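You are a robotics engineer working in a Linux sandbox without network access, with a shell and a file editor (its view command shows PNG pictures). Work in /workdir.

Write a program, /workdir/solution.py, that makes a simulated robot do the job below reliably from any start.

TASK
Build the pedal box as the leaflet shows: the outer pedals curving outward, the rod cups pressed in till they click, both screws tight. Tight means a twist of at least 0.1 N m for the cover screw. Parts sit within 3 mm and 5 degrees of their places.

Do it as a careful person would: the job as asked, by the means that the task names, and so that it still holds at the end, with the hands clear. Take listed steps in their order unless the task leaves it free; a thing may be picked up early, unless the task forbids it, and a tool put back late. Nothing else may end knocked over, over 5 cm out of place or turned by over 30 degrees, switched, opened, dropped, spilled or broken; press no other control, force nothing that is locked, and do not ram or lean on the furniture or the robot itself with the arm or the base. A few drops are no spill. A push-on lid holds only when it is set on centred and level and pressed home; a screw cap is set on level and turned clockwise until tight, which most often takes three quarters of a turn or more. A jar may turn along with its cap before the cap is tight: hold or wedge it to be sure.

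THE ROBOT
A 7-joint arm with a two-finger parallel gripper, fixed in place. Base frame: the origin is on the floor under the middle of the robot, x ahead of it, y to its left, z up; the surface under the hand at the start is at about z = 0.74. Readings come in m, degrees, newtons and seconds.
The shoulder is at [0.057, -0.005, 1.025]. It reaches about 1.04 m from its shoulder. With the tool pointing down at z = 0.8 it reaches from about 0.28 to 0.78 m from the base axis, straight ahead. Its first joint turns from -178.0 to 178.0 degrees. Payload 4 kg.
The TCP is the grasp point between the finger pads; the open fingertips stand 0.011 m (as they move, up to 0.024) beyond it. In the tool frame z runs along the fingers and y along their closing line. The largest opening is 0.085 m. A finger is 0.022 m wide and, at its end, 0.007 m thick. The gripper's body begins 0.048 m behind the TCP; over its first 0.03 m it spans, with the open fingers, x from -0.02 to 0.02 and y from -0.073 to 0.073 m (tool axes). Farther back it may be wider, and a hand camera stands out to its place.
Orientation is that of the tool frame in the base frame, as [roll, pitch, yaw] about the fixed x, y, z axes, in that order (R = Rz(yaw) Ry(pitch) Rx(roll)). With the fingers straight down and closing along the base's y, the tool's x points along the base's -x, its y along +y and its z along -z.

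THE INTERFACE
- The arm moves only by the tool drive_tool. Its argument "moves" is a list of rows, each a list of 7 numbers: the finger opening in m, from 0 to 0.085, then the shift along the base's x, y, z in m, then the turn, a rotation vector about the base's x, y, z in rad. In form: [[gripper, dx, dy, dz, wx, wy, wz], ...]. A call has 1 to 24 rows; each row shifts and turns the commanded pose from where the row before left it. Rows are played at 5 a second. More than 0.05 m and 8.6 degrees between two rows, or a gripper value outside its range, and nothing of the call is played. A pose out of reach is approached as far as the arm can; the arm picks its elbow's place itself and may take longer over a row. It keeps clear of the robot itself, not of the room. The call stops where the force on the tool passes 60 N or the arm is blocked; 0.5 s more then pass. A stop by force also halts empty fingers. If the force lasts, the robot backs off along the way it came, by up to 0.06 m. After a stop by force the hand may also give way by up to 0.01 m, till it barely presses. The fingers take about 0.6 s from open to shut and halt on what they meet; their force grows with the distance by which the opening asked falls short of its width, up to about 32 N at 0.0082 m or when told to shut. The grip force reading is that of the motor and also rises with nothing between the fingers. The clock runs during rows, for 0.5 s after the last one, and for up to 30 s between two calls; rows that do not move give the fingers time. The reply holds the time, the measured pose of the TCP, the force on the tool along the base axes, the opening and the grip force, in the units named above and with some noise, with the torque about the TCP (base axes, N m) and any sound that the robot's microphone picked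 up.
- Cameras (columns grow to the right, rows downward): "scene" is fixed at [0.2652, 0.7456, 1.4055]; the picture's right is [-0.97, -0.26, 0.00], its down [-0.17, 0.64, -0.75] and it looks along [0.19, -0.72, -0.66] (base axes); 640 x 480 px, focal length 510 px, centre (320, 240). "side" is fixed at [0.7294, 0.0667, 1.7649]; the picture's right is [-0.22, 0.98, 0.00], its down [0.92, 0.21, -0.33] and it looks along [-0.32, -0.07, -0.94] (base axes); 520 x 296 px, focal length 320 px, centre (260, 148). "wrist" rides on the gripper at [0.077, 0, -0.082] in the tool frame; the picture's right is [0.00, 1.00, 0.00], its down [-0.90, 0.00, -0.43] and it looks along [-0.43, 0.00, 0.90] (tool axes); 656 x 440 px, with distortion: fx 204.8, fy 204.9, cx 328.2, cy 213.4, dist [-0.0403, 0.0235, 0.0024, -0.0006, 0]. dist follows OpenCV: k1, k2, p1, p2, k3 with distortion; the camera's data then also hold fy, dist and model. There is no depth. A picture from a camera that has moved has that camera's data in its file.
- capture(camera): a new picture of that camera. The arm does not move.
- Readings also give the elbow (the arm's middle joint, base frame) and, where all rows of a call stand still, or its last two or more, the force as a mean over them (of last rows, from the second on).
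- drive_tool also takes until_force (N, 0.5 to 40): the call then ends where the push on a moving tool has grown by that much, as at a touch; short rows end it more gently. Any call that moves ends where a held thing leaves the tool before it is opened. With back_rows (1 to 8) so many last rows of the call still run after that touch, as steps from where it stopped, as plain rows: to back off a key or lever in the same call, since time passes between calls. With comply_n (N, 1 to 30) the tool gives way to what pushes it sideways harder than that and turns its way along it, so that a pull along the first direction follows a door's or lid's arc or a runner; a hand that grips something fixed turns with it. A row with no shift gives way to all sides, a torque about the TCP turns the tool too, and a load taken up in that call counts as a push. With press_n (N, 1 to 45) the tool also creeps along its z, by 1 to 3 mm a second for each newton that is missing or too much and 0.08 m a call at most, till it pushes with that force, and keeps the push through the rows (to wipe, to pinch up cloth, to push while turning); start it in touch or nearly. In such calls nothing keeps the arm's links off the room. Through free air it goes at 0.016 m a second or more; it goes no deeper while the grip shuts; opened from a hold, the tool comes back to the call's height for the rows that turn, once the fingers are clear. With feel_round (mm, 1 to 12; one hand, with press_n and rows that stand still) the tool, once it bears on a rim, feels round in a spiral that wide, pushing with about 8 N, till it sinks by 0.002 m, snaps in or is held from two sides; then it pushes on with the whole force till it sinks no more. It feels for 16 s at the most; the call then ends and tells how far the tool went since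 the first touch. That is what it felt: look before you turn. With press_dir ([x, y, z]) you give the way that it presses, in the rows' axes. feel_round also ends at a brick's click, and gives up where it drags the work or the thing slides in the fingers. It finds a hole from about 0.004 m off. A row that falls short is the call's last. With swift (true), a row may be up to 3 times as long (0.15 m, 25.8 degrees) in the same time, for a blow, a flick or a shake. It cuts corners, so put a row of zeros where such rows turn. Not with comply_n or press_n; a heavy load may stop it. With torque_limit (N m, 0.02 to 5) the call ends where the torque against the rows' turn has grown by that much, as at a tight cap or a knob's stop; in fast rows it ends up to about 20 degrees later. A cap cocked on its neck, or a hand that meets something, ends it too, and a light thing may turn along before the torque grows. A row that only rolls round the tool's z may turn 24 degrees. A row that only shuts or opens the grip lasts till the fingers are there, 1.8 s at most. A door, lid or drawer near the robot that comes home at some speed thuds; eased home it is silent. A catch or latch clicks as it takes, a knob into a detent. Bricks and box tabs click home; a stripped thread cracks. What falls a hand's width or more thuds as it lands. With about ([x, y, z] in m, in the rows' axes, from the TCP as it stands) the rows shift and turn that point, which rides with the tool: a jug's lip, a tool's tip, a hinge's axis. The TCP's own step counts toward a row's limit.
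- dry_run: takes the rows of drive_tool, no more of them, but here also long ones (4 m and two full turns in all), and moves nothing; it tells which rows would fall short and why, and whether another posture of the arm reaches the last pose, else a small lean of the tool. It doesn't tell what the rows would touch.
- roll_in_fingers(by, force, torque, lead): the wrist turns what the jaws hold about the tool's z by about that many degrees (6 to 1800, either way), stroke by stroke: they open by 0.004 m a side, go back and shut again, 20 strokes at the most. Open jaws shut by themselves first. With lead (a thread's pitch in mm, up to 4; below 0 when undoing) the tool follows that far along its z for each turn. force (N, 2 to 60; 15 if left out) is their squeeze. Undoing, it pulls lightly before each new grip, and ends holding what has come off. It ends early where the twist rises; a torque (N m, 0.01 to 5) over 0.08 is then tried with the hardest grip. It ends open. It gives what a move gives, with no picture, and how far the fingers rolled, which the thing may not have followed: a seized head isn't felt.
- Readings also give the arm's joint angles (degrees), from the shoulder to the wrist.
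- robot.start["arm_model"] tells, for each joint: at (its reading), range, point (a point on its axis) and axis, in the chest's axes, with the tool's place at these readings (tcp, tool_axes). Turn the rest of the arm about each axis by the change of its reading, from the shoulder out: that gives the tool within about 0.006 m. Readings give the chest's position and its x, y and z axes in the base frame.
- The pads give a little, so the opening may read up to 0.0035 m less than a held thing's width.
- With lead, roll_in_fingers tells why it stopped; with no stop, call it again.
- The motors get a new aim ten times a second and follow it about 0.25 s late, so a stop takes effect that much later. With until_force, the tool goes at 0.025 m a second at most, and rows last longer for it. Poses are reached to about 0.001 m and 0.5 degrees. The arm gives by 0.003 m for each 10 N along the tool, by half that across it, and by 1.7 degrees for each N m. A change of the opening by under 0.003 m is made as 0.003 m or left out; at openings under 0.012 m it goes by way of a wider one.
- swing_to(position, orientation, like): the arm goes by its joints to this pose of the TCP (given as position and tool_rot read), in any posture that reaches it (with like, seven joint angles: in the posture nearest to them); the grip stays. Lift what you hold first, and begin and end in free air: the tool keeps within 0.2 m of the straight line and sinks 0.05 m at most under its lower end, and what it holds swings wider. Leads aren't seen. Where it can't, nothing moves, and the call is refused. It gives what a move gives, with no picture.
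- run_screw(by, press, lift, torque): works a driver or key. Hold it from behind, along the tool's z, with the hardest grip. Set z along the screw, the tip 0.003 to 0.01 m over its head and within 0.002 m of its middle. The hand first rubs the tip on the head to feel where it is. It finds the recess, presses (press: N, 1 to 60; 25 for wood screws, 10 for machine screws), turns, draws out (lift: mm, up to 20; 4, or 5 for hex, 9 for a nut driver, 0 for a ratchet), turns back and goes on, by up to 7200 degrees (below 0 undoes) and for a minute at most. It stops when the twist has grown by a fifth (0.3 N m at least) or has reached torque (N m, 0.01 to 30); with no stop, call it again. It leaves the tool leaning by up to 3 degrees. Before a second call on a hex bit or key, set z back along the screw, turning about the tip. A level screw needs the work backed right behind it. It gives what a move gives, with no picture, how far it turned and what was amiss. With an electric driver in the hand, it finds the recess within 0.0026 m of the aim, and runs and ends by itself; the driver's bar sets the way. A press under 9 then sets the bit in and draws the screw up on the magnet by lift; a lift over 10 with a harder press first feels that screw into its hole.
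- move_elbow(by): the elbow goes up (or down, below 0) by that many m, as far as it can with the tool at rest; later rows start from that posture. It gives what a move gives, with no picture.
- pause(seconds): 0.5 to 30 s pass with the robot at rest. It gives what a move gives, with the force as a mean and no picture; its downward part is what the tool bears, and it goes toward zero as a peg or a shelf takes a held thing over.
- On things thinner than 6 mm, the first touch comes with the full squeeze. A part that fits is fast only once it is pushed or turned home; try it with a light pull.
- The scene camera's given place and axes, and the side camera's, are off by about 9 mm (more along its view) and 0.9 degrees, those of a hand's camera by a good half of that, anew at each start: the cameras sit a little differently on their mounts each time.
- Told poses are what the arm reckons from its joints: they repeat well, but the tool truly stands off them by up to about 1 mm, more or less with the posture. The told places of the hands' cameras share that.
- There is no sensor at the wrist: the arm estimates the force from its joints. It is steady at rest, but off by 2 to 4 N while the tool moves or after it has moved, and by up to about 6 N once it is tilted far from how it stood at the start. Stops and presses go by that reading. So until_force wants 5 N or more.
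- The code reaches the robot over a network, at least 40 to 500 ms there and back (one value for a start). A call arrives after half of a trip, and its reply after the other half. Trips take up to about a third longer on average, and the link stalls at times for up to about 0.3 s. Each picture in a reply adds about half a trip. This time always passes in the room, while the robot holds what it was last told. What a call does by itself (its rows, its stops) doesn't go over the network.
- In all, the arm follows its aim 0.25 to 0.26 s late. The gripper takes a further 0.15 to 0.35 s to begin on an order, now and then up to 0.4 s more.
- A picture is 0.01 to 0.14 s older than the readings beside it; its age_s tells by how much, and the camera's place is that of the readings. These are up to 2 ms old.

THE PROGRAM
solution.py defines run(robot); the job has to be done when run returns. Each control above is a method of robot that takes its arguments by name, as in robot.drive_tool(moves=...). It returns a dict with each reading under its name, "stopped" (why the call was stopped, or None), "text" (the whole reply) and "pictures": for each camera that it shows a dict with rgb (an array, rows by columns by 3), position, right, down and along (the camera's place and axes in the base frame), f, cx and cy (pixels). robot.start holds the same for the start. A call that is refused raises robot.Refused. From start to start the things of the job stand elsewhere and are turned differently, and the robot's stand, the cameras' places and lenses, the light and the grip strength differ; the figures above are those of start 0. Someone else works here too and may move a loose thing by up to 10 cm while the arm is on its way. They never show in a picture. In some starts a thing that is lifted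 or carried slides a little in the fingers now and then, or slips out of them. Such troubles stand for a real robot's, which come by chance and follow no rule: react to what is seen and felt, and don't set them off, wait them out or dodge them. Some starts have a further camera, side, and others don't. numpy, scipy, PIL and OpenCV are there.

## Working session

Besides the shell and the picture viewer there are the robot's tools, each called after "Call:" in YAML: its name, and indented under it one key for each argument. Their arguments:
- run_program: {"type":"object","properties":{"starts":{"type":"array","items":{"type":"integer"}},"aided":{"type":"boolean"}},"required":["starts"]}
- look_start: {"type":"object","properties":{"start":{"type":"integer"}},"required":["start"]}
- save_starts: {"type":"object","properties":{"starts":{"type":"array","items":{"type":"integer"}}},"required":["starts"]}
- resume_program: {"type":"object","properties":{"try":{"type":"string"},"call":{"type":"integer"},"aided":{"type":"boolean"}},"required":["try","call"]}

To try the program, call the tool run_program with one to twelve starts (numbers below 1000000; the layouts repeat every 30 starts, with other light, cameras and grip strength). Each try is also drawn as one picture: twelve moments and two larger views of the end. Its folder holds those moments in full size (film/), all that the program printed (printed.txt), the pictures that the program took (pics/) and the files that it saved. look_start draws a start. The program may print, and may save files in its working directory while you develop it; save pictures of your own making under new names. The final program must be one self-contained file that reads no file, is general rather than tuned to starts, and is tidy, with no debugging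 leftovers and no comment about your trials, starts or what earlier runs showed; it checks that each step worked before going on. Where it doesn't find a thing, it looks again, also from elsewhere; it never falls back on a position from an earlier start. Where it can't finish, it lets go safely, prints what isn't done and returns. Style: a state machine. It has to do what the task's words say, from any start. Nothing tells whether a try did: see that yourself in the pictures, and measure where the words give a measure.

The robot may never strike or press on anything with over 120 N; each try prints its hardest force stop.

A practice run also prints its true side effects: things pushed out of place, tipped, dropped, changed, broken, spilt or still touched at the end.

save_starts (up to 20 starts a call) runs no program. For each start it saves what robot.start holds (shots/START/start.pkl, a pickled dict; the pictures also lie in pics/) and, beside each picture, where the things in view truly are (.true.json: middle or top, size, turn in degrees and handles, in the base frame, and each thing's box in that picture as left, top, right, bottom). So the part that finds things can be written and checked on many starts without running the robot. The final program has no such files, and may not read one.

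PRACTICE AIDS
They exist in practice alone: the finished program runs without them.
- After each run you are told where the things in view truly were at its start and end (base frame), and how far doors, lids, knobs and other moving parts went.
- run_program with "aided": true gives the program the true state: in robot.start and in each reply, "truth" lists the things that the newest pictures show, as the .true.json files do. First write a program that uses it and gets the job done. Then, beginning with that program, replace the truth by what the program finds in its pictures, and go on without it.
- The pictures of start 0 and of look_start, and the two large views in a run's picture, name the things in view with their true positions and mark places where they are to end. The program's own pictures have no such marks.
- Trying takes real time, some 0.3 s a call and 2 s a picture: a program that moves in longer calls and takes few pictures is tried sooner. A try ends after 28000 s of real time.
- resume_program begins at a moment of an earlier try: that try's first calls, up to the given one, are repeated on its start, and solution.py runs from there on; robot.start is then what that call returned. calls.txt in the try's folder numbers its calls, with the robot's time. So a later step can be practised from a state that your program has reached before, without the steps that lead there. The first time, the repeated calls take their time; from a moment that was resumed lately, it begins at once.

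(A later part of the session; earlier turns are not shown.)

View /workdir/start0/pics/000_scene.png

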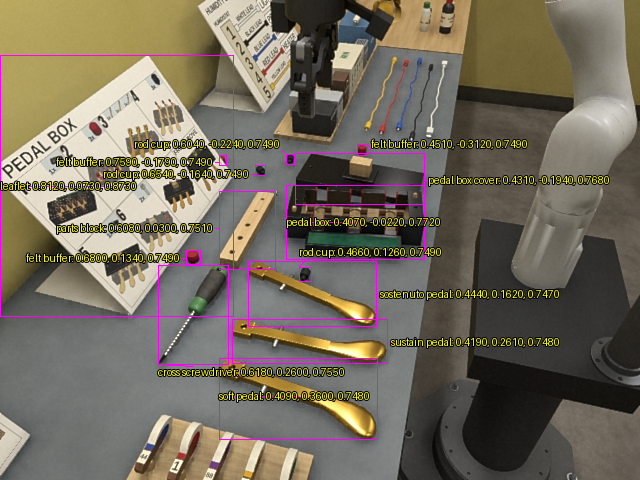

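```bash
cd /workdir/dev; cat ex.py; for i in 11 12 13 14 15 16; do echo "--- e$i"; cat e$i.py; done; ls ../runs; head -20 ../runs/021_start*/calls.txt | head -30
```

```text
import pickle, time
MOUNT = pose((0.077,0,-0.082), np.array([[0,1,0],[-0.9021,0,-0.4315],[-0.4315,0,0.9021]]).T)
def Tof(r): return pose(r['position'], Rotation.from_euler('xyz', r['tool_rot'], degrees=True).as_matrix())
class Ex:
    def __init__(s, robot):
        s.r=robot; s.last=robot.start; s.T=Tof(s.last); s.g=0.085
        s.k=Kinematics(robot.start if 'arm_model' in robot.start else pickle.load(open('/workdir/shots/0/start.pkl','rb')))
    def go(s,T=None,g=None,step=0.04,ang=7.5,hold=0,**kw):
        T=s.T if T is None else T
        if g is not None: s.g=g
        rv=turn_between(s.T,T); d=T[:3,3]-s.T[:3,3]
        n=max(1,int(np.ceil(max(np.linalg.norm(d)/step,np.degrees(np.linalg.norm(rv))/ang))))
        rows=[[s.g,*(d/n),*(rv/n)]]*n+[[s.g,0,0,0,0,0,0]]*hold
        for i in range(0,len(rows),24):
            s.last=s.r.drive_tool(moves=[list(map(float,x)) for x in rows[i:i+24]],**kw)
            if s.last['stopped']: print('STOP',s.last['stopped']); break
        s.T=T
        if s.last['stopped'] or np.linalg.norm(Tof(s.last)[:3,3]-T[:3,3])>0.006 or 'press_n' in kw: s.T=Tof(s.last)
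        return s.last
    def swing(s,T):
        b=s.k.best(T)
        if b is None: print('no ik'); return None
        try: s.last=s.r.swing_to(position=T[:3,3].tolist(),orientation=Rotation.from_matrix(T[:3,:3]).as_euler('xyz',degrees=True).tolist(),like=b[1].tolist())
        except s.r.Refused as e: print('refused',e); return None
        s.T=T
        s.want=b[1]
        return s.last
    def err(s,T=None):
        T=s.T if T is None else T
        M=Tof(s.last); return np.round((M[:3,3]-T[:3,3])*1000,1),np.round(np.degrees(turn_between(T,M)),2)
    def show(s,tag=''):
        r=s.last
        extra=[l for l in r['text'].split('\n') if l.split(':')[0] not in ('time','position','tool_rot','ft_force','torque','gripper_width','finger_force','joint angles','elbow','chest position','chest axes',"joints allow a turn about the tool's z of")]
        print(tag,r['time'],r['position'],r['tool_rot'],'F',r['ft_force'],'M',r['torque'],'w',r['gripper_width'],r['finger_force'],extra)
    def snap(s,name,cam='wrist'):
        r=s.r.capture(camera=cam); r['arm']=s.last
        pickle.dump(r,open(f'{name}.pkl','wb'))
        return r
def cam_view(p,yaw,pitch=0):
    "tool pose with the camera at p, looking down, pitched ahead by pitch"
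    R=hand_axes(yaw,pitch-25.56); return pose(np.array(p)-R@MOUNT[:3,3],R)

def exact(a,T,n=2,**kw):
    a.go(T,hold=1,**kw)
    for _ in range(n):
        M=Tof(a.last); e=T[:3,3]-M[:3,3]; w=turn_between(M,T)
        if np.linalg.norm(e)<0.0003 and np.degrees(np.linalg.norm(w))<0.15: break
        a.last=a.r.drive_tool(moves=[[a.g,*e.tolist(),*w.tolist()],[a.g,0,0,0,0,0,0]])
    return a.err(T)
def up(T,h): return shifted(T,[0,0,h])
def high(T,z=0.92): return pose([T[0,3],T[1,3],z],T[:3,:3])
def tipz(w): return 0.011+math.sqrt(.0575**2-(w/2-.0057)**2)-.044
def lying(shoulder,head,dip=0):
    s=level(head)*math.cos(math.radians(dip))-Z*math.sin(math.radians(dip)); y=np.cross(Z,level(head))
    return pose(shoulder,np.array([np.cross(y,-s),y,-s]).T)
def tilted(C,head,theta,x0,w,clear=0.001):
    R=hand_axes(head+180,-theta); c=C[:3,3]+x0*level(head); c[2]=TABLE+clear
    return pose(c-R@[-0.011,0,tipz(w)],R)
def relocate(a,p,head,q,head2,w,flip=0,z=0.7665,along=0):
    G=pose([*(np.array(p)+along*level(head)[:2]),z],hand_axes(head+flip)); P=pose([*(np.array(q)+along*level(head2)[:2]),z+0.0003],hand_axes(head2+flip))
    a.swing(high(G,.88)); a.go(up(G,.03),g=w+0.012); exact(a,G); a.go(g=0.0,hold=1); a.show('grip')
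    a.go(high(G,.88)); a.swing(high(P,.88)); a.go(up(P,.01)); exact(a,P); a.go(g=w+0.012,hold=1); a.go(high(P,.88))
def tr(r,*names): print([(t['name'],t['centre'],t['yaw'],t['tilt']) for t in r['truth'] if any(n in t['name'] for n in names)])
--- e11
def run(robot):
    a=Ex(robot); a.g=0.02
    G=pose([0.5135,0.2444,0.8368],hand_axes(-120))
    a.go(up(G,.01),g=0.02); print(exact(a,G)); a.show('at')
    for tq in (0.05,0.08,0.1,0.12,0.14,0.16,0.18,0.2):
        a.go(g=0.02,hold=1); a.go(G,hold=1); a.go(g=0.0,hold=2)
        a.go(a.T@pose(R=rot(Z,45)),ang=3,torque_limit=tq); r=a.snap('x'); print(tq,a.last['tool_rot'],a.last['torque'],a.last['finger_force'],[(t['yaw']) for t in r['truth'] if t['name']=='cover screw'][0], 'heard' in a.last['text'])
    a.go(g=0.02,hold=2)
    for tq in (0.1,0.13,0.16):
        a.last=robot.roll_in_fingers(by=200,force=15,torque=tq,lead=0.8); print(tq,a.last['stopped'],a.last['fingers rolled'],a.last['strokes'],a.last['position'],a.last['ft_force']); tr(a.snap(f'r'),'screw')
    a.T=Tof(a.last); a.go(high(a.T,.88),g=0.03)
--- e12
def run(robot):
    a=Ex(robot); a.g=0.02
    G=pose([0.5135,0.2444,0.8364],hand_axes(-120))
    def trial(tq):
        rows=[[0.0,0,0,0,0,0,-math.radians(4)]]*10
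        r=robot.drive_tool(moves=rows,torque_limit=tq); a.last=r; a.T=Tof(r)
        return int(r['stopped'].split()[3][:-1]) if r['stopped'] else 0
    for name,H in (('air',up(G,.02)),('grip',G)):
        for tq in (0.08,0.12,0.16,0.2,0.24,0.28,0.32):
            out=[]
            for k in range(5):
                a.go(g=0.018,hold=1); exact(a,H); a.go(g=0.0,hold=1)
                out.append(trial(tq))
            print(name,tq,out,a.last['gripper_width'],a.last['finger_force'])
    tr(a.snap('r'),'cover screw')
    for tq in (0.14,0.16,0.18,0.2,0.14,0.16,0.18,0.2):
        a.go(g=0.018,hold=1); exact(a,G)
        a.last=robot.roll_in_fingers(by=60,force=15,torque=tq); a.T=Tof(a.last); print(tq,a.last['stopped'],a.last['fingers rolled'],a.last['strokes'],a.last['position'],a.last['ft_force'])
    tr(a.snap(f'r'),'cover screw')
    a.go(high(a.T,.88),g=0.03)
--- e13
def run(robot):
    a=Ex(robot); a.g=0.05
    a.go(high(a.T,.95),g=0.05)
    for i,(p,yaw,pitch) in enumerate((((0.60,0.37,0.93),0,20),((0.61,0.48,0.92),0,20),((0.655,0.36,0.95),60,15))):
        a.swing(cam_view(p,yaw,pitch)); a.snap(f'd{i}')
    D=lying([0.655,0.412,0.7555],90)
    G=tilted(D,90,55,-0.052,0.03,0.0015)
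    print(a.k.best(G))
    a.swing(high(G,.90)); a.go(up(G,.04),g=0.05); print(exact(a,G)); a.show('at'); a.snap('g0'); a.go(g=0.0,hold=1); a.show('grip'); tr(a.snap('g1'),'driver')
    a.go(high(G,1.0),step=0.02,hold=2); a.show('lift'); tr(a.snap('g2'),'driver')
    D=lying([0.655,0.412,0.7525],90,3.5); H=inv(D)@G
    for yaw in (0,90,180,270):
        P=pose([0.5135,0.2444,0.8153+0.102+0.03],rot(Z,yaw))@H
        print(yaw,P[:3,2],a.k.best(P))
        if P[1,2]>0.3: Q=P
    a.go(high(Q,1.03),ang=5); a.go(Q,hold=2); a.show('over'); r=a.snap('g3'); print([t for t in r['truth'] if 'driver' in t['name']]); a.snap('g4','scene')
--- e14
def run(robot):
    a=Ex(robot); a.g=0.0
    G=pose([0.6549,0.3472,0.7642],Rotation.from_euler('xyz',[-180,-55,90.3],degrees=True).as_matrix())
    D=lying([0.6553,0.513,0.7466],90,3.2); H=inv(D)@G
    S=np.array([0.5132,0.2447,0.8155])
    def at(yaw,h): return pose(S+[0,0,h],rot(Z,yaw))@H
    a.go(up(a.T,.03)); a.swing(at(200,.06)); print(exact(a,at(200,.012))); a.show('over'); a.snap('h0')
    def state(tag):
        r=a.snap(tag); T=Tof(a.last); t=(T@inv(H))
        print(tag,'tip',np.round((t[:3,3]-S)*1000,1),'yaw',round(heading(t[:3,0]),1),'F',a.last['ft_force'],'M',a.last['torque'],[(t['yaw'],t['tilt']) for t in r['truth'] if 'screw' in t['name'] and t['centre'][1]>0.2],[l for l in a.last['text'].split('\n') if 'heard' in l])
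    a.go(at(200,-.008),step=0.001,until_force=6); state('h1')
    a.go(hold=5,press_n=10,press_dir=[0,0,-1]); state('h2')
    for i in range(12):
        T=Tof(a.last); tip=(T@inv(H))[:3,3]
        a.last=robot.drive_tool(moves=[[0,0,0,0,0,0,-math.radians(2)]]*5,about=(tip-T[:3,3]).tolist(),press_n=10,press_dir=[0,0,-1]); state(f't{i}')
    a.T=Tof(a.last); a.go(up(a.T,.03)); state('h3')
--- e15
def run(robot):
    a=Ex(robot); a.g=0.0
    G=pose([0.6549,0.3472,0.7642],Rotation.from_euler('xyz',[-180,-55,90.3],degrees=True).as_matrix())
    D=lying([0.6553,0.513,0.7466],90,3.2); H=inv(D)@G
    S=np.array([0.5132,0.2447,0.8155])
    def at(yaw,h): return pose(S+[0,0,h],rot(Z,yaw))@H
    def state(tag):
        r=a.snap(tag); T=Tof(a.last); t=(T@inv(H))
        print(tag,'tip',np.round((t[:3,3]-S)*1000,1),'yaw',round(heading(t[:3,0]),1),'F',a.last['ft_force'],'M',a.last['torque'],[(t['yaw'],t['tilt']) for t in r['truth'] if 'screw' in t['name'] and t['centre'][1]>0.2],[l for l in a.last['text'].split('\n') if 'heard' in l])
    a.go(at(250,.03),ang=5); S=S+[-0.0005,0.0003,0]; print(exact(a,at(250,.008))); state('h0')
    a.go(at(250,-.008),step=0.001,until_force=6); state('h1')
    a.go(hold=5,press_n=12,press_dir=[0,0,-1]); state('h2')
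    for i in range(17):
        T=Tof(a.last); tip=(T@inv(H))[:3,3]
        a.last=robot.drive_tool(moves=[[0,0,0,0,0,0,-math.radians(2)]]*5,about=(tip-T[:3,3]).tolist(),press_n=12,press_dir=[0,0,-1]); state(f't{i}')
    a.T=Tof(a.last); a.go(up(a.T,.03)); state('h3')
--- e16
def run(robot):
    a=Ex(robot); a.g=0.0
    G=pose([0.6549,0.3472,0.7642],Rotation.from_euler('xyz',[-180,-55,90.3],degrees=True).as_matrix())
    D=lying([0.6553,0.513,0.7466],90,3.2); H=inv(D)@G
    S=np.array([0.5132,0.2447,0.8155])
    def at(yaw,h): return pose(S+[0,0,h],rot(Z,yaw))@H
    def state(n):
        m=[robot.pause(seconds=0.5)['torque'][2] for _ in range(n)]
        r=a.snap('x'); t=Tof(a.last)@inv(H)
        print(round(heading(t[:3,0])),[t['yaw'] for t in r['truth'] if t['name']=='cover screw' and t['centre'][1]>0.2],round(float(np.mean(m)),2),end=' | ')
    def turn(d):
        T=Tof(a.last); tip=(T@inv(H))[:3,3]
        a.last=robot.drive_tool(moves=[[0,0,0,0,0,0,math.radians(d/3)]]*3,about=(tip-T[:3,3]).tolist(),press_n=12,press_dir=[0,0,-1])
    a.go(at(140,.03),ang=5); S=S+[-0.0005,0.0003,0]; exact(a,at(140,.008))
    a.go(at(140,-.008),step=0.001,until_force=6)
    a.go(hold=5,press_n=12,press_dir=[0,0,-1])
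    for i in range(22): turn(6); state(6)
    print()
    for i in range(22): turn(-6); state(6)
003_start0
004_start21
005_start21
006_start0
007_start21
008_start21
009_start21
010_start21
011_start21
012_start21
013_start21
014_start21
015_start21
016_start21
017_start21
018_start21
019_start0
019_start1
019_start2
019_start3
019_start4
019_start5
020_start0
020_start1
020_start12
020_start13
020_start14
020_start2
020_start23
020_start28
020_start4
020_start9
021_start10
021_start11
021_start15
021_start16
021_start17
021_start3
021_start5
021_start6
021_start7
021_start8
022_start18
022_start19
022_start20
022_start21
022_start22
022_start24
022_start25
022_start26
022_start27
022_start29
==> ../runs/021_start10/calls.txt <==
1 3.2 s swing_to
2 6.1 s swing_to
3 7.2 s pause
4 7.2 s capture
5 9.5 s swing_to
6 11.6 s swing_to
7 12.7 s pause
8 12.7 s capture
9 14.8 s swing_to
10 16.8 s swing_to
11 17.9 s pause
12 18.0 s capture
13 20.9 s swing_to
14 23.9 s swing_to
15 25.0 s pause
16 25.0 s capture
17 27.5 s swing_to
18 29.8 s swing_to
19 30.8 s pause
20 30.9 s capture

==> ../runs/021_start11/calls.txt <==
1 3.5 s swing_to
2 6.9 s swing_to
3 10.2 s swing_to
4 13.6 s swing_to
5 14.8 s pause
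6 15.1 s capture
7 17.6 s swing_to
```

```bash
cd /workdir/runs; for r in 011 013 016 017 018; do echo "== $r"; cut -c1-260 ${r}_*/printed.txt | head -40; done
```

```text
== 011
(array([-0.4, -0.4,  0.6]), array([ 0. ,  0. , -0.1]))
at 558.6 [0.5133, 0.2444, 0.8359] [-180.0, 0.0, 59.9] F [-2.6, -2.7, 7.7] M [-0.09, 0.0, 0.05] w 0.0199 0.1 ['stops so far: 1, the hardest at 60 N']
roll 596.1 [0.5135, 0.2442, 0.8364] [-179.8, 0.3, -11.6] F [1.3, 0.0, 0.0] M [-0.1, 0.2, -0.02] w 0.0171 0.1 ['mean force: [1.22, -0.19, -0.03]', 'stops so far: 1, the hardest at 60 N', 'fingers rolled: 244.0', 'strokes: 5', 'stopped: the twist at the wrist ro
19.125925064086914 the twist at the wrist rose to the torque asked for
[('pedal box cover', [0.514, 0.129, 0.824], -90.0, 0), ('cover screw', [0.513, 0.245, 0.803], -30.0, 0), ('cover screw', [0.638, -0.13, 0.744], -17.0, 82), ('cross screwdriver', [0.655, 0.412, 0.755], 90.0, 0)]
[('pedal box', [0.534, 0.129, 0.772], -90.0, 0), ('pedal box cover', [0.514, 0.129, 0.824], -90.0, 0), ('cover screw', [0.513, 0.245, 0.803], -30.0, 0), ('cover screw', [0.638, -0.13, 0.744], -17.0, 82), ('cross screwdriver', [0.655, 0.412, 0.755], 90.0, 0)]
== 013
(array([-0.4,  0.5, -0.4]), array([-0.09,  0.05, -0.  ]))
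at 603.0 [0.5131, 0.2449, 0.8364] [180.0, 0.1, 60.0] F [0.5, -1.2, 0.5] M [0.03, 0.19, 0.1] w 0.0199 0.1 ['stops so far: 1, the hardest at 60 N']
STOP stopped in row 2: the torque grew by the amount asked; the commanded pose is now the measured one
0.05 [179.9, 0.1, 59.4] [0.0, 0.05, -0.14] 37.5 -30.0 False
STOP stopped in row 2: the torque grew by the amount asked; the commanded pose is now the measured one
0.08 [-179.8, 0.1, 58.8] [-0.03, 0.12, -0.04] 37.5 -30.0 False
STOP stopped in row 3: the torque grew by the amount asked; the commanded pose is now the measured one
0.1 [179.9, 0.1, 56.4] [0.15, 0.25, -0.16] 38.1 -30.0 False
STOP stopped in row 6: the torque grew by the amount asked; the commanded pose is now the measured one
0.12 [-179.8, 0.2, 46.7] [-0.11, 0.17, 0.03] 37.4 -30.0 False
STOP stopped in row 3: the torque grew by the amount asked; the commanded pose is now the measured one
0.14 [-179.7, 0.1, 55.3] [0.03, 0.17, 0.05] 38.0 -30.0 False
STOP stopped in row 14: the torque grew by the amount asked; the commanded pose is now the measured one
0.16 [-179.8, 0.0, 24.8] [-0.07, 0.38, -0.15] 37.6 -31.0 False
STOP stopped in row 12: the torque grew by the amount asked; the commanded pose is now the measured one
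0.18 [-179.9, 0.2, 31.6] [-0.23, 0.26, 0.01] 37.7 -31.0 False
STOP stopped in row 13: the torque grew by the amount asked; the commanded pose is now the measured one
0.2 [-179.8, 0.1, 26.3] [-0.23, 0.11, 0.0] 38.0 -32.0 False
0.1 the twist at the wrist rose to the torque asked for 0.0 2 [0.5127, 0.2444, 0.8373] [0.7, 1.7, -0.1]
[('cover screw', [0.513, 0.245, 0.803], -32.0, 0), ('cover screw', [0.638, -0.13, 0.744], -17.0, 82), ('cross screwdriver', [0.655, 0.412, 0.755], 90.0, 0)]
0.13 the twist at the wrist rose to the torque asked for 2.0 2 [0.5128, 0.2446, 0.8371] [1.8, 0.2, 0.1]
[('cover screw', [0.513, 0.245, 0.803], -33.0, 0), ('cover screw', [0.638, -0.13, 0.744], -17.0, 82), ('cross screwdriver', [0.655, 0.412, 0.755], 90.0, 0)]
0.16 the grip shut on nothing 1.0 2 [0.5136, 0.2439, 0.8399] [-1.1, -0.2, 1.7]
[('cover screw', [0.513, 0.245, 0.803], -32.0, 0), ('cover screw', [0.638, -0.13, 0.744], -17.0, 82), ('cross screwdriver', [0.655, 0.412, 0.755], 90.0, 0)]
== 016
(array([ 0.2,  0.1, -0.8]), array([-0.21, -0.29,  0.21]))
over 637.5 [0.5057, 0.2416, 0.9932] [-179.3, 32.0, -159.4] F [-1.5, 0.2, 1.0] M [-0.11, 0.24, -0.13] w 0.0336 37.6 ['stops so far: 1, the hardest at 60 N']
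STOP stopped in row 14: the force on the tool changed by as much as was asked; the commanded pose now lies on the row's line, as far along as the tool got
h1 tip [ 1.1 -0.2  2. ] yaw -159.8 F [0.4, -0.6, 2.8] M [-0.11, 0.51, -0.09] [(-30.0, 0), (-148.0, 87)] []
h2 tip [ 1.1 -0.2  2. ] yaw -159.8 F [-0.7, -1.4, 9.5] M [-0.25, 0.64, -0.12] [(-30.0, 0), (-145.0, 87)] []
t0 tip [1.9 0.7 2. ] yaw -169.8 F [-0.2, -0.9, 8.7] M [-0.04, 0.17, 0.15] [(-30.0, 0), (-155.0, 87)] []
t1 tip [2.1 1.1 1.7] yaw -179.7 F [-0.3, -1.6, 8.9] M [0.14, 0.39, 0.16] [(-30.0, 0), (-168.0, 87)] []
t2 tip [2.3 0.9 2. ] yaw 170.5 F [1.0, -0.8, 8.9] M [0.0, 0.18, 0.12] [(-30.0, 0), (-176.0, 87)] []
t3 tip [2.2 1.1 2. ] yaw 160.1 F [-0.9, 0.9, 8.8] M [-0.15, -0.11, -0.06] [(-30.0, 0), (164.0, 87)] []
t4 tip [2.  1.3 2.2] yaw 150.2 F [-0.3, 1.2, 7.9] M [0.01, 0.15, -0.02] [(-30.0, 0), (156.0, 87)] []
t5 tip [2.1 1.4 2.2] yaw 140.3 F [-1.2, 0.7, 9.2] M [-0.14, 0.01, 0.05] [(-30.0, 0), (144.0, 87)] []
t6 tip [2.2 1.5 2.1] yaw 130.0 F [-0.2, 1.0, 8.1] M [-0.17, -0.06, 0.05] [(-30.0, 0), (129.0, 87)] []
t7 tip [ 0.2  1.1 -0. ] yaw 119.9 F [0.4, 1.1, 8.0] M [-0.09, 0.13, -0.03] [(-30.0, 0), (132.0, 87)] []
t8 tip [ 0.5  1.3 -0.1] yaw 110.3 F [0.2, 0.8, 7.3] M [-0.22, 0.1, -0.1] [(-30.0, 0), (122.0, 87)] []
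t9 tip [0.9 1.1 0.1] yaw 100.3 F [-0.8, 0.5, 8.9] M [-0.31, 0.1, -0.08] [(-30.0, 0), (114.0, 87)] []
t10 tip [ 0.8  1.2 -0. ] yaw 90.3 F [0.4, 0.2, 8.0] M [-0.21, 0.28, -0.11] [(-30.0, 0), (97.0, 87)] []
t11 tip [1.1 0.7 0.1] yaw 80.1 F [-0.4, -1.6, 10.9] M [0.1, 0.29, 0.03] [(-30.0, 0), (92.0, 87)] []
h3 tip [ 0.3  0.8 23.8] yaw 80.2 F [0.5, 0.2, -0.9] M [0.02, 0.06, -0.05] [(-30.0, 0), (94.0, 87)] []
== 017
(array([ 0.5, -0.1, -0.1]), array([0.02, 0.04, 0.13]))
h0 tip [ 0.3 -0.1  7.9] yaw -109.9 F [0.5, 0.8, 1.0] M [-0.21, 0.12, -0.05] [(-30.0, 0), (-101.0, 87)] []
STOP stopped in row 14: the force on the tool changed by as much as was asked; the commanded pose now lies on the row's line, as far along as the tool got
h1 tip [-0.8 -0.7 -0. ] yaw -109.9 F [0.6, -0.8, 1.4] M [-0.04, 0.23, 0.0] [(-30.0, 0), (-102.0, 87)] []
h2 tip [ 0.4  1.  -0.1] yaw -109.9 F [0.5, -1.9, 10.6] M [0.03, 0.18, 0.0] [(-30.0, 0), (-101.0, 87)] []
t0 tip [ 1.4  1.9 -0.2] yaw -120.0 F [0.4, -1.3, 11.0] M [0.04, 0.1, -0.02] [(-30.0, 0), (-110.0, 86)] []
t1 tip [ 1.9  2.1 -0.8] yaw -129.8 F [-0.2, -0.8, 10.7] M [-0.18, -0.04, -0.1] [(-30.0, 0), (-121.0, 86)] []
t2 tip [ 2.3  1.8 -0.9] yaw -139.2 F [-0.2, -1.6, 11.9] M [-0.07, -0.03, 0.31] [(-32.0, 0), (-130.0, 86)] []
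t3 tip [ 2.6  1.5 -1.1] yaw -149.2 F [0.6, -2.7, 11.6] M [0.03, -0.08, 0.49] [(-42.0, 0), (-135.0, 86)] []
t4 tip [ 2.8  1.3 -1.2] yaw -158.7 F [2.0, -3.2, 10.9] M [-0.05, 0.03, 0.68] [(-52.0, 0), (-142.0, 86)] []
t5 tip [ 2.8  0.8 -0.8] yaw -168.6 F [-1.1, -2.6, 11.6] M [-0.18, -0.34, 0.55] [(-62.0, 0), (-153.0, 87)] []
t6 tip [ 2.9  0.6 -1.2] yaw -178.5 F [-1.8, -3.2, 12.6] M [-0.27, -0.13, 0.82] [(-71.0, 0), (-160.0, 86)] []
t7 tip [ 2.2  0.5 -1. ] yaw 171.8 F [-2.0, -0.5, 12.6] M [-0.62, -0.08, 0.81] [(-81.0, 0), (-167.0, 87)] []
t8 tip [ 2.1  0.6 -0.9] yaw 161.9 F [-1.9, -1.4, 12.0] M [-0.63, -0.06, 0.98] [(-91.0, 0), (-169.0, 87)] []
t9 tip [ 1.6  1.5 -0.9] yaw 152.1 F [-2.0, -0.4, 10.4] M [-0.65, 0.02, 0.9] [(-100.0, 0), (177.0, 87)] []
t10 tip [ 2.1  1.4 -0.8] yaw 142.3 F [-1.7, -2.2, 11.1] M [-0.57, -0.1, 1.1] [(-105.0, 0), (-178.0, 88)] []
t11 tip [ 1.8  1.5 -1.5] yaw 131.9 F [-3.0, -1.2, 10.4] M [-0.62, 0.03, 0.94] [(-105.0, 0), (-163.0, 88)] []
t12 tip [ 1.9  2.9 -1.7] yaw 122.2 F [-2.2, -1.0, 12.3] M [-0.25, 0.08, 1.23] [(-105.0, 0), (-154.0, 88)] []
t13 tip [ 1.9  2.6 -1.6] yaw 112.4 F [-1.3, -1.6, 10.5] M [-0.17, 0.15, 1.37] [(-112.0, 0), (-161.0, 89)] []
t14 tip [ 2.4  2.9 -1.8] yaw 102.3 F [-0.5, -2.3, 11.8] M [-0.42, -0.04, 1.26] [(-122.0, 0), (-160.0, 89)] []
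t15 tip [ 1.6  5.  -2.5] yaw 92.0 F [-0.8, -0.6, 11.0] M [-0.14, 0.31, 0.99] [(-125.0, 0), (-150.0, 90)] []
t16 tip [ 2.   7.  -2.5] yaw 81.5 F [-1.1, 1.4, 10.6] M [0.02, 0.21, 0.93] [(-125.0, 0), (-145.0, 90)] []
h3 tip [ 6.9  1.1 16.3] yaw 81.0 F [2.8, -4.6, -16.5] M [-0.29, -0.29, 0.52] [(-127.0, 5), (-127.0, 91)] []
== 018
STOP stopped in row 15: the force on the tool changed by as much as was asked; the commanded pose now lies on the row's line, as far along as the tool got
146 [-29.0] -0.05 | 151 [-23.0] -0.09 | 158 [-17.0] 0.17 | 164 [-11.0] 0.08 | 170 [-5.0] -0.08 | 176 [1.0] 0.01 | -178 [7.0] -0.02 | -172 [13.0] -0.14 | -166 [19.0] -0.03 | -160 [25.0] -0.03 | -154 [31.0] 0.14 | -148 [37.0] -0.04 | -142 [43.0] -0.22 | -136 [49
-108 [75.0] -0.09 | -114 [69.0] -0.17 | -119 [63.0] -0.09 | -126 [57.0] -0.09 | -132 [51.0] -0.18 | -138 [45.0] -0.07 | -144 [39.0] -0.1 | -150 [33.0] 0.08 | -156 [27.0] 0.01 | -162 [21.0] -0.14 | -168 [15.0] -0.03 | -174 [9.0] -0.14 | -180 [3.0] -0.01 | 174 [
```

```bash
cd /workdir/dev; for i in 7 8 9 10; do echo "--- e$i"; cat e$i.py; done; cd ../runs; for r in 008 009 010 012; do echo "== $r"; cut -c1-420 ${r}_*/printed.txt | head -24; done; sed -n 11p 011_*/printed.txt; sed -n 2p 011_*/printed.txt
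```

```text
--- e7
def run(robot):
    a=Ex(robot); a.g=0.03
    B=flat_pose(0.534,0.1287,-90)@pose((0,-0.02,0))
    Cv=flat_pose(0.446,-0.143,-142); H=pose((0,0,0.056),hand_axes(0))
    G=Cv@H
    a.swing(high(G,.90)); a.go(up(G,.04),g=0.05); print(exact(a,G)); a.go(g=0.0,hold=1); a.show('grip')
    a.go(high(G,.91),step=0.02,hold=3); a.show('lift'); a.snap('v0')
    P=B@pose((0,0,0.055))@H
    a.swing(high(P,.91)); print(exact(a,up(P,.014))); a.show('over'); a.snap('v1')
    a.go(up(P,-.006),step=0.002,until_force=8); a.show('touch'); tr(a.snap('v2'),'box')
    a.go(hold=8,press_n=20); a.show('press'); tr(a.snap('v3'),'box')
    a.go(g=0.045,hold=1); a.go(high(P,.9)); tr(a.snap('v4'),'box')
    relocate(a,(0.70,-0.2),180,(0.58,0.40),0,0.0105,z=0.7655,along=-0.009)
    tr(a.snap('v5'),'screw')
    C=lying([0.58-0.0077,0.40,0.7452],0,8)
    G=tilted(C,0,55,-0.004,0.0105,0.0007)
    a.swing(high(G,.88)); a.go(up(G,.03),g=0.022); print(exact(a,G)); a.show('at'); a.snap('s0'); a.go(g=0.0,hold=1); a.show('grip'); a.snap('s1')
    a.go(high(G,.90)); tr(a.snap('s2'),'screw')
    H=inv(C)@G
    for yaw in (0,180):
        P=pose(apply(B,[-0.116,0,0.070]),rot(Z,yaw))@H
        if P[0,2]>0: break
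    a.go(high(P,.90),ang=5); print(exact(a,up(P,.024))); a.show('over'); tr(a.snap('s3'),'screw')
    a.go(up(P,.004),step=0.002,until_force=5,hold=0); a.show('touch'); tr(a.snap('s4'),'screw')
    a.go(g=0.02,hold=1); a.go(high(P,.88)); tr(a.snap('s5'),'screw','box')
--- e8
def run(robot):
    a=Ex(robot); a.g=0.02
    G=pose([0.5137,0.2448,0.8168+0.0243],hand_axes(-120))
    a.swing(high(G,.90)); a.go(up(G,.02),g=0.02); print(exact(a,G)); a.show('at'); a.snap('r0')
    for i in range(4):
        t=time.time()
        a.last=robot.roll_in_fingers(by=1080,force=15,torque=0.15,lead=0.8); a.show('roll'); print(time.time()-t, [k for k in a.last if k not in ('text',)][9:],a.last['stopped']); tr(a.snap(f'r{i+1}'),'screw','cover')
    a.T=Tof(a.last); a.go(high(a.T,.88),g=0.03); tr(a.snap('r9'),'screw','box')
--- e9
def run(robot):
    a=Ex(robot); a.g=0.02
    a.last=robot.drive_tool(moves=[[0.02,0,0,0.01,0,0,0],[0.02,0,0,0,0,0,0]]); a.T=Tof(a.last)
    G=pose([0.5137,0.2448,0.8110+0.0243],hand_axes(-120))
    a.go(up(G,.01),g=0.02); print(exact(a,G)); a.show('at'); a.snap('r0')
    for i in range(3):
        t=time.time()
        a.last=robot.roll_in_fingers(by=1080,force=15,torque=0.15,lead=0.8); a.show('roll'); print(time.time()-t,a.last['stopped']); tr(a.snap(f'r{i+1}'),'screw','cover')
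        if a.last['stopped']: break
    a.T=Tof(a.last); a.go(high(a.T,.88),g=0.03); tr(a.snap('r9'),'screw','box')
--- e10
def run(robot):
    a=Ex(robot); a.g=0.02
    G=pose([0.5135,0.2444,0.8368],hand_axes(-120))
    a.go(up(G,.01),g=0.02); print(exact(a,G)); a.show('at')
    a.go(g=0.0,hold=2); a.show('grip')
    for i in range(8):
        a.go(a.T@pose(R=rot(Z,6)),hold=2); r=a.snap('x'); print(a.last['tool_rot'],a.last['torque'],a.last['ft_force'],a.last['gripper_width'],[(t['centre'],t['yaw']) for t in r['truth'] if t['name']=='cover screw'][0], 'heard' in a.last['text'])
    a.go(g=0.02,hold=2); a.show('open')
    for tq in (0.2,0.3,0.6):
        a.last=robot.roll_in_fingers(by=360,force=30,torque=tq,lead=0.8); a.show('roll'); tr(a.snap(f'r'),'screw','cover')
    a.T=Tof(a.last); a.go(high(a.T,.88),g=0.03); tr(a.snap('r9'),'screw','box')
== 008
(array([0.2, 0.1, 0.2]), array([-0.06, -0.1 , -0.08]))
at 286.3 [0.5565, 0.4001, 0.7642] [179.9, -55.1, 0.0] F [0.9, -1.3, 0.1] M [-0.04, 0.34, 0.18] w 0.0304 0.1 ['stops so far: 1, the hardest at 60 N']
grip 287.7 [0.5564, 0.4, 0.7642] [179.9, -55.1, 0.0] F [0.8, -1.0, 0.5] M [-0.07, 0.34, 0.15] w 0.0119 37.4 ['mean force: [0.86, -1.22, 0.38]', 'stops so far: 1, the hardest at 60 N']
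[[-8.19152044e-01  1.22464680e-16  5.73576436e-01  5.74991065e-01]
 [ 1.70560048e-16  1.00000000e+00  3.00743382e-17  1.28000000e-01]
 [-5.73576436e-01  1.22464680e-16 -8.19152044e-01  8.10182250e-01]
 [ 0.00000000e+00  0.00000000e+00  0.00000000e+00  1.00000000e+00]] (0.14573811087584534, array([  9.05811602,  38.28233829, -16.18096764, 123.01050219,
       124.22881993,  25.20154471,  40.61052868]))
refused it found no way there; nothing moved
(array([ 0.1, -0.1,  0.7]), array([-0.08, -0.2 ,  0.14]))
over 297.9 [0.5751, 0.1279, 0.8229] [-179.9, 35.2, -179.8] F [0.0, 0.6, 0.2] M [-0.21, 0.2, -0.01] w 0.0175 37.9 ['stops so far: 1, the hardest at 60 N']
[('pedal box', [0.534, 0.129, 0.772], -90.0, 0), ('soft pedal', [0.482, 0.204, 0.775], -89.0, 0), ('sostenuto pedal', [0.483, 0.127, 0.775], -89.0, 0), ('sustain pedal', [0.483, 0.053, 0.775], -90.0, 0), ('pedal box cover', [0.446, -0.143, 0.768], -142.0, 0), ('rod cup', [0.59, 0.128, 0.799], 172.0, 1), ('rod cup', [0.624, -0.187, 0.749], 180.0, 90), ('rod cup', [0.681, -0.043, 0.749], 90.0, 90)]
STOP stopped in row 7: the force on the tool changed by as much as was asked; the commanded pose now lies on the row's line, as far along as the tool got
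touch 300.1 [0.5748, 0.1287, 0.8148] [-179.9, 35.1, -179.8] F [-0.4, -0.3, 1.0] M [-0.13, 0.35, 0.06] w 0.0175 37.7 ['stops so far: 1, the hardest at 60 N', "stopped in row 7: the force on the tool changed by as much as was asked; the commanded pose now lies on the row's line, as far along as the tool got"]
[('pedal box', [0.534, 0.129, 0.772], -90.0, 0), ('soft pedal', [0.482, 0.204, 0.775], -89.0, 0), ('sostenuto pedal', [0.483, 0.127, 0.775], -89.0, 0), ('sustain pedal', [0.483, 0.053, 0.775], -90.0, 0), ('pedal box cover', [0.446, -0.143, 0.768], -142.0, 0), ('rod cup', [0.59, 0.129, 0.791], 172.0, 1), ('rod cup', [0.624, -0.187, 0.749], 180.0, 90), ('rod cup', [0.681, -0.043, 0.749], 90.0, 90)]
press 302.8 [0.575, 0.1286, 0.8107] [180.0, 35.5, -179.9] F [-2.6, -0.4, 9.9] M [-0.07, 0.45, 0.04] w 0.0175 38.1 ['mean force: [-2.11, -0.35, 8.13]', 'stops so far: 1, the hardest at 60 N']
[('sostenuto pedal', [0.483, 0.127, 0.776], -89.0, 0), ('rod cup', [0.59, 0.129, 0.787], 171.0, 1), ('rod cup', [0.624, -0.187, 0.749], 180.0, 90), ('rod cup', [0.681, -0.043, 0.749], 90.0, 90)]
press 305.4 [0.5754, 0.1286, 0.8092] [-180.0, 35.9, -179.9] F [-5.9, -1.7, 19.1] M [-0.12, 0.36, 0.04] w 0.0175 37.5 ['mean force: [-5.66, -1.5, 18.58]', 'heard: snap', 'stops so far: 1, the hardest at 60 N']
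[('sostenuto pedal', [0.483, 0.127, 0.776], -89.0, 0), ('rod cup', [0.59, 0.129, 0.786], 171.0, 0), ('rod cup', [0.624, -0.187, 0.749], 180.0, 90), ('rod cup', [0.681, -0.043, 0.749], 90.0, 90)]
press 308.0 [0.5779, 0.1286, 0.8076] [179.7, 37.0, 179.8] F [-8.1, -2.9, 30.6] M [-0.14, 0.04, 0.01] w 0.0175 38.2 ['mean force: [-7.69, -2.75, 27.63]', 'stops so far: 1, the hardest at 60 N']
[('sostenuto pedal', [0.485, 0.127, 0.78], -89.0, 3), ('rod cup', [0.593, 0.129, 0.784], 171.0, 3), ('rod cup', [0.624, -0.187, 0.749], 180.0, 90), ('rod cup', [0.681, -0.043, 0.749], 90.0, 90)]
pull 310.0 [0.5765, 0.1287, 0.8084] [179.8, 36.6, 179.9] F [-7.1, -1.5, 21.1] M [-0.16, -0.04, -0.01] w 0.0175 37.1 ['mean force: [-6.75, -1.38, 20.88]', 'stops so far: 1, the hardest at 60 N']
[('sostenuto pedal', [0.484, 0.127, 0.777], -89.0, 1), ('rod cup', [0.591, 0.129, 0.785], 171.0, 1), ('rod cup', [0.624, -0.187, 0.749], 180.0, 90), ('rod cup', [0.681, -0.043, 0.749], 90.0, 90)]
[('pedal box', [0.534, 0.129, 0.772], -90.0, 0), ('soft pedal', [0.483, 0.204, 0.775], -89.0, 0), ('sostenuto pedal', [0.483, 0.127, 0.775], -89.0, 0), ('sustain pedal', [0.483, 0.053, 0.775], -90.0, 0), ('pedal box cover', [0.446, -0.143, 0.768], -142.0, 0), ('rod cup', [0.59, 0.128, 0.786], 171.0, 0), ('rod cup', [0.624, -0.187, 0.749], 180.0, 90), ('rod cup', [0.681, -0.043, 0.749], 90.0, 90)]
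== 009
(array([-0.5,  0.1,  0.3]), array([0.05, 0.42, 0.2 ]))
grip 327.4 [0.4454, -0.1428, 0.7963] [-179.8, 0.3, 38.1] F [-0.4, 1.1, 2.1] M [0.0, 0.17, 0.15] w 0.028 37.6 ['mean force: [-0.15, 1.09, 0.41]', 'stops so far: 1, the hardest at 60 N']
lift 329.8 [0.4461, -0.1434, 0.9097] [-179.7, 0.3, 38.2] F [-0.3, -0.6, -3.3] M [0.07, 0.12, 0.0] w 0.028 37.6 ['mean force: [-0.37, -0.52, -2.79]', 'stops so far: 1, the hardest at 60 N']
(array([ 0.1, -0.1, -0.2]), array([ 0.1, -0. , -0.1]))
over 334.7 [0.5141, 0.1286, 0.8648] [-180.0, -0.1, 89.9] F [0.6, -0.3, -2.9] M [-0.03, 0.17, -0.03] w 0.028 37.8 ['stops so far: 1, the hardest at 60 N']
STOP stopped in row 10: the force on the tool changed by as much as was asked; the commanded pose now lies on the row's line, as far along as the tool got
touch 337.6 [0.514, 0.1286, 0.852] [179.9, 0.5, 90.3] F [-0.3, -2.0, -1.0] M [0.21, 0.04, 0.15] w 0.028 37.3 ['stops so far: 1, the hardest at 60 N', "stopped in row 10: the force on the tool changed by as much as was asked; the commanded pose now lies on the row's line, as far along as the tool got"]
[('pedal box', [0.534, 0.129, 0.772], -90.0, 0), ('pedal box cover', [0.514, 0.129, 0.824], -90.0, 0)]
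press 340.2 [0.5142, 0.1286, 0.852] [-179.9, 0.3, 90.3] F [-6.1, -3.5, 18.4] M [-0.08, 0.2, 0.06] w 0.028 37.8 ['mean force: [-5.24, -3.09, 14.81]', 'stops so far: 1, the hardest at 60 N']
[('pedal box', [0.534, 0.129, 0.772], -90.0, 0), ('pedal box cover', [0.514, 0.129, 0.824], -90.0, 0)]
[('pedal box', [0.534, 0.129, 0.772], -90.0, 0), ('pedal box cover', [0.514, 0.129, 0.824], -90.0, 0)]
grip 353.2 [0.7092, -0.2003, 0.7658] [179.9, 0.0, 0.4] F [0.0, 1.0, 0.5] M [-0.26, 0.12, -0.12] w 0.0109 37.7 ['mean force: [-0.02, 1.02, 0.63]', 'stops so far: 1, the hardest at 60 N']
[('cover screw', [0.581, 0.4, 0.744], -66.0, 82), ('cover screw', [0.638, -0.13, 0.744], -17.0, 82), ('cross screwdriver', [0.655, 0.412, 0.755], 90.0, 0)]
(array([ 0.4, -1.1, -0.8]), array([ 0.23, -0.3 , -0.07]))
at 389.6 [0.5549, 0.3989, 0.763] [-179.6, -55.3, -0.4] F [-1.8, 0.5, 0.3] M [-0.14, 0.15, -0.08] w 0.0224 0.1 ['stops so far: 1, the hardest at 60 N']
grip 391.2 [0.555, 0.3991, 0.7634] [-179.5, -55.4, -0.4] F [-0.8, 0.6, 1.3] M [-0.13, 0.12, -0.09] w 0.0105 38.2 ['mean force: [-1.28, 0.52, 0.82]', 'stops so far: 1, the hardest at 60 N']
[('cover screw', [0.581, 0.399, 0.881], -63.0, 81), ('cover screw', [0.638, -0.13, 0.744], -17.0, 82), ('cross screwdriver', [0.655, 0.412, 0.755], 90.0, 0)]
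(array([ 0.2,  0.1, -0.2]), array([-0.09, -0.  ,  0.05]))
over 404.7 [0.4983, 0.2448, 0.854] [-179.9, 27.0, -179.9] F [-1.0, 0.7, 2.1] M [-0.22, 0.06, -0.13] w 0.0105 37.7 ['stops so far: 1, the hardest at 60 N']
[('cover screw', [0.514, 0.245, 0.825], 163.0, 1), ('cover screw', [0.638, -0.13, 0.744], -17.0, 82), ('cross screwdriver', [0.655, 0.412, 0.755], 90.0, 0)]
STOP stopped in row 11: the force on the tool changed by as much as was asked; the commanded pose now lies on the row's line, as far along as the tool got
touch 407.7 [0.4983, 0.2449, 0.8386] [-179.9, 27.0, -179.9] F [-1.5, 0.3, 2.9] M [-0.1, 0.11, -0.11] w 0.0105 37.0 ['stops so far: 1, the hardest at 60 N', "stopped in row 11: the force on the tool changed by as much as was asked; the commanded pose now lies on the row's line, as far along as the tool got"]
[('cover screw', [0.514, 0.245, 0.809], 163.0, 1), ('cover screw', [0.638, -0.13, 0.744], -17.0, 82), ('cross screwdriver', [0.655, 0.412, 0.755], 90.0, 0)]
[('pedal box', [0.534, 0.129, 0.772], -90.0, 0), ('pedal box cover', [0.514, 0.129, 0.824], -90.0, 0), ('cover screw', [0.513, 0.245, 0.808], 161.0, 0), ('cover screw', [0.638, -0.13, 0.744], -17.0, 82), ('cross screwdriver', [0.655, 0.412, 0.755], 90.0, 0)]
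== 010
(array([0.6, 0.1, 0. ]), array([ 0.2 ,  0.35, -0.  ]))
at 422.0 [0.5143, 0.2449, 0.8411] [-179.6, 0.0, 60.0] F [-0.8, -0.1, 0.4] M [0.0, 0.13, 0.0] w 0.0199 0.1 ['stops so far: 1, the hardest at 60 N']
roll 484.9 [0.5138, 0.2446, 0.8392] [179.9, 0.7, -170.1] F [-0.3, -1.1, 0.1] M [0.01, 0.01, 0.01] w 0.0161 0.1 ['mean force: [-0.26, -1.17, 0.1]', 'stops so far: 1, the hardest at 60 N', 'fingers rolled: 950.0', 'strokes: 6']
24.590490102767944 ['joint angles', 'elbow', 'chest position', 'chest axes', 'stops so far', 'fingers rolled', 'strokes', 'truth', 'pictures'] None
[('pedal box cover', [0.514, 0.129, 0.824], -90.0, 0), ('cover screw', [0.513, 0.245, 0.805], -55.0, 0), ('cover screw', [0.638, -0.13, 0.744], -17.0, 82), ('cross screwdriver', [0.655, 0.412, 0.755], 90.0, 0)]
roll 548.3 [0.5135, 0.2442, 0.8403] [-179.3, -0.5, -13.4] F [0.6, -0.1, 1.1] M [-0.04, 0.06, 0.06] w 0.0 30.6 ['mean force: [0.95, -0.24, 2.56]', 'stops so far: 1, the hardest at 60 N', 'fingers rolled: 553.0', 'strokes: 5', 'stopped: the grip shut on nothing']
24.760843992233276 ['joint angles', 'elbow', 'chest position', 'chest axes', 'stops so far', 'fingers rolled', 'strokes', 'truth', 'pictures'] the grip shut on nothing
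[('pedal box cover', [0.514, 0.129, 0.824], -90.0, 0), ('cover screw', [0.514, 0.245, 0.804], 125.0, 0), ('cover screw', [0.638, -0.13, 0.744], -17.0, 82), ('cross screwdriver', [0.655, 0.412, 0.755], 90.0, 0)]
roll 550.6 [0.5135, 0.2442, 0.8403] [-179.3, -0.5, -13.4] F [0.3, -0.2, 0.7] M [-0.04, 0.06, 0.06] w 0.0 30.2 ['mean force: [0.29, -0.22, 0.75]', 'stops so far: 1, the hardest at 60 N', 'fingers rolled: 0.0', 'strokes: 0', 'stopped: the jaws are shut, and hold nothing']
1.5544373989105225 ['joint angles', 'elbow', 'chest position', 'chest axes', 'stops so far', 'fingers rolled', 'strokes', 'truth', 'pictures'] the jaws are shut, and hold nothing
[('pedal box cover', [0.514, 0.129, 0.824], -90.0, 0), ('cover screw', [0.514, 0.245, 0.804], 125.0, 0), ('cover screw', [0.638, -0.13, 0.744], -17.0, 82), ('cross screwdriver', [0.655, 0.412, 0.755], 90.0, 0)]
roll 553.0 [0.5135, 0.2442, 0.8403] [-179.3, -0.5, -13.4] F [0.3, -0.2, 0.7] M [-0.03, 0.06, 0.06] w 0.0 30.2 ['mean force: [0.35, -0.18, 0.72]', 'stops so far: 1, the hardest at 60 N', 'fingers rolled: 0.0', 'strokes: 0', 'stopped: the jaws are shut, and hold nothing']
1.564650535583496 ['joint angles', 'elbow', 'chest position', 'chest axes', 'stops so far', 'fingers rolled', 'strokes', 'truth', 'pictures'] the jaws are shut, and hold nothing
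[('pedal box cover', [0.514, 0.129, 0.824], -90.0, 0), ('cover screw', [0.514, 0.245, 0.804], 125.0, 0), ('cover screw', [0.638, -0.13, 0.744], -17.0, 82), ('cross screwdriver', [0.655, 0.412, 0.755], 90.0, 0)]
[('pedal box', [0.534, 0.129, 0.772], -90.0, 0), ('pedal box cover', [0.514, 0.129, 0.824], -90.0, 0), ('cover screw', [0.514, 0.245, 0.804], 125.0, 0), ('cover screw', [0.638, -0.13, 0.744], -17.0, 82), ('cross screwdriver', [0.655, 0.412, 0.755], 90.0, 0)]
== 012
(array([-0.5,  0.5, -0.8]), array([-0.04,  0.14, -0.  ]))
at 603.0 [0.513, 0.2449, 0.836] [-179.9, 0.1, 60.0] F [0.2, -1.2, 0.9] M [0.03, 0.19, 0.06] w 0.0199 0.1 ['stops so far: 1, the hardest at 60 N']
grip 604.7 [0.513, 0.2449, 0.8363] [179.9, -0.4, 60.0] F [0.8, -1.8, 0.0] M [0.12, 0.25, 0.06] w 0.0105 37.8 ['mean force: [0.86, -1.72, 0.27]', 'stops so far: 1, the hardest at 60 N']
[-180.0, -0.4, 54.2] [0.1, 0.3, 0.09] [1.5, -1.1, 0.5] 0.0105 ([0.513, 0.245, 0.803], -30.0) False
[-179.9, -0.4, 48.1] [0.03, 0.29, -0.02] [1.8, 0.1, -0.2] 0.0105 ([0.513, 0.245, 0.803], -30.0) False
[-179.9, -0.1, 42.3] [-0.02, 0.2, -0.01] [0.4, -0.2, -0.7] 0.0105 ([0.513, 0.245, 0.803], -30.0) False
[179.7, -0.2, 36.3] [0.1, 0.18, 0.14] [0.8, -1.2, -0.7] 0.0105 ([0.513, 0.245, 0.803], -30.0) False
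[179.8, -0.2, 30.3] [0.07, 0.15, 0.06] [-0.1, -1.1, -0.1] 0.0105 ([0.513, 0.245, 0.803], -30.0) False
[179.8, -0.2, 24.3] [0.2, 0.01, 0.13] [0.0, -0.8, 0.3] 0.0105 ([0.513, 0.245, 0.803], -31.0) False
[179.9, -0.2, 18.2] [-0.15, 0.11, -0.03] [-0.1, 0.4, 0.2] 0.0109 ([0.513, 0.245, 0.803], -31.0) False
[-180.0, -0.2, 12.4] [-0.12, 0.14, 0.08] [-0.3, 0.1, 1.0] 0.0109 ([0.513, 0.245, 0.803], -31.0) False
open 617.6 [0.5132, 0.2445, 0.8365] [-180.0, -0.2, 12.1] F [-0.3, 0.3, 0.8] M [-0.1, 0.14, -0.02] w 0.0199 0.0 ['mean force: [-0.27, 0.23, 0.81]', 'stops so far: 1, the hardest at 60 N']
roll 644.7 [0.5127, 0.2451, 0.8367] [-179.5, 0.2, -167.6] F [0.2, -0.3, -0.2] M [-0.11, 0.09, 0.05] w 0.0161 0.1 ['mean force: [0.25, -0.09, -0.15]', 'stops so far: 1, the hardest at 60 N', 'fingers rolled: 360.0', 'strokes: 3']
[('pedal box cover', [0.514, 0.129, 0.824], -90.0, 0), ('cover screw', [0.513, 0.245, 0.803], -34.0, 0), ('cover screw', [0.638, -0.13, 0.744], -17.0, 82), ('cross screwdriver', [0.655, 0.412, 0.755], 90.0, 0)]
roll 679.4 [0.5132, 0.245, 0.8369] [-179.3, 0.1, -167.6] F [-0.7, 0.3, 1.0] M [-0.2, 0.19, 0.0] w 0.0164 0.0 ['mean force: [-0.49, 0.27, 0.89]', 'stops so far: 1, the hardest at 60 N', 'fingers rolled: 360.0', 'strokes: 3']
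[('pedal box cover', [0.514, 0.129, 0.824], -90.0, 0), ('cover screw', [0.513, 0.245, 0.803], -35.0, 0), ('cover screw', [0.638, -0.13, 0.744], -17.0, 82), ('cross screwdriver', [0.655, 0.412, 0.755], 90.0, 0)]
roll 711.5 [0.5132, 0.2451, 0.8368] [-179.5, -0.3, -167.4] F [0.3, -1.4, -0.1] M [0.13, 0.1, 0.01] w 0.0171 0.0 ['mean force: [0.37, -1.48, -0.13]', 'stops so far: 1, the hardest at 60 N', 'fingers rolled: 360.0', 'strokes: 3']
[('pedal box cover', [0.514, 0.129, 0.824], -90.0, 0), ('cover screw', [0.513, 0.245, 0.803], -37.0, 0), ('cover screw', [0.638, -0.13, 0.744], -17.0, 82), ('cross screwdriver', [0.655, 0.412, 0.755], 90.0, 0)]
[('pedal box', [0.534, 0.129, 0.772], -90.0, 0), ('pedal box cover', [0.514, 0.129, 0.824], -90.0, 0), ('cover screw', [0.513, 0.245, 0.803], -37.0, 0), ('cover screw', [0.638, -0.13, 0.744], -17.0, 82), ('cross screwdriver', [0.655, 0.412, 0.755], 90.0, 0)]
at 558.6 [0.5133, 0.2444, 0.8359] [-180.0, 0.0, 59.9] F [-2.6, -2.7, 7.7] M [-0.09, 0.0, 0.05] w 0.0199 0.1 ['stops so far: 1, the hardest at 60 N']
```

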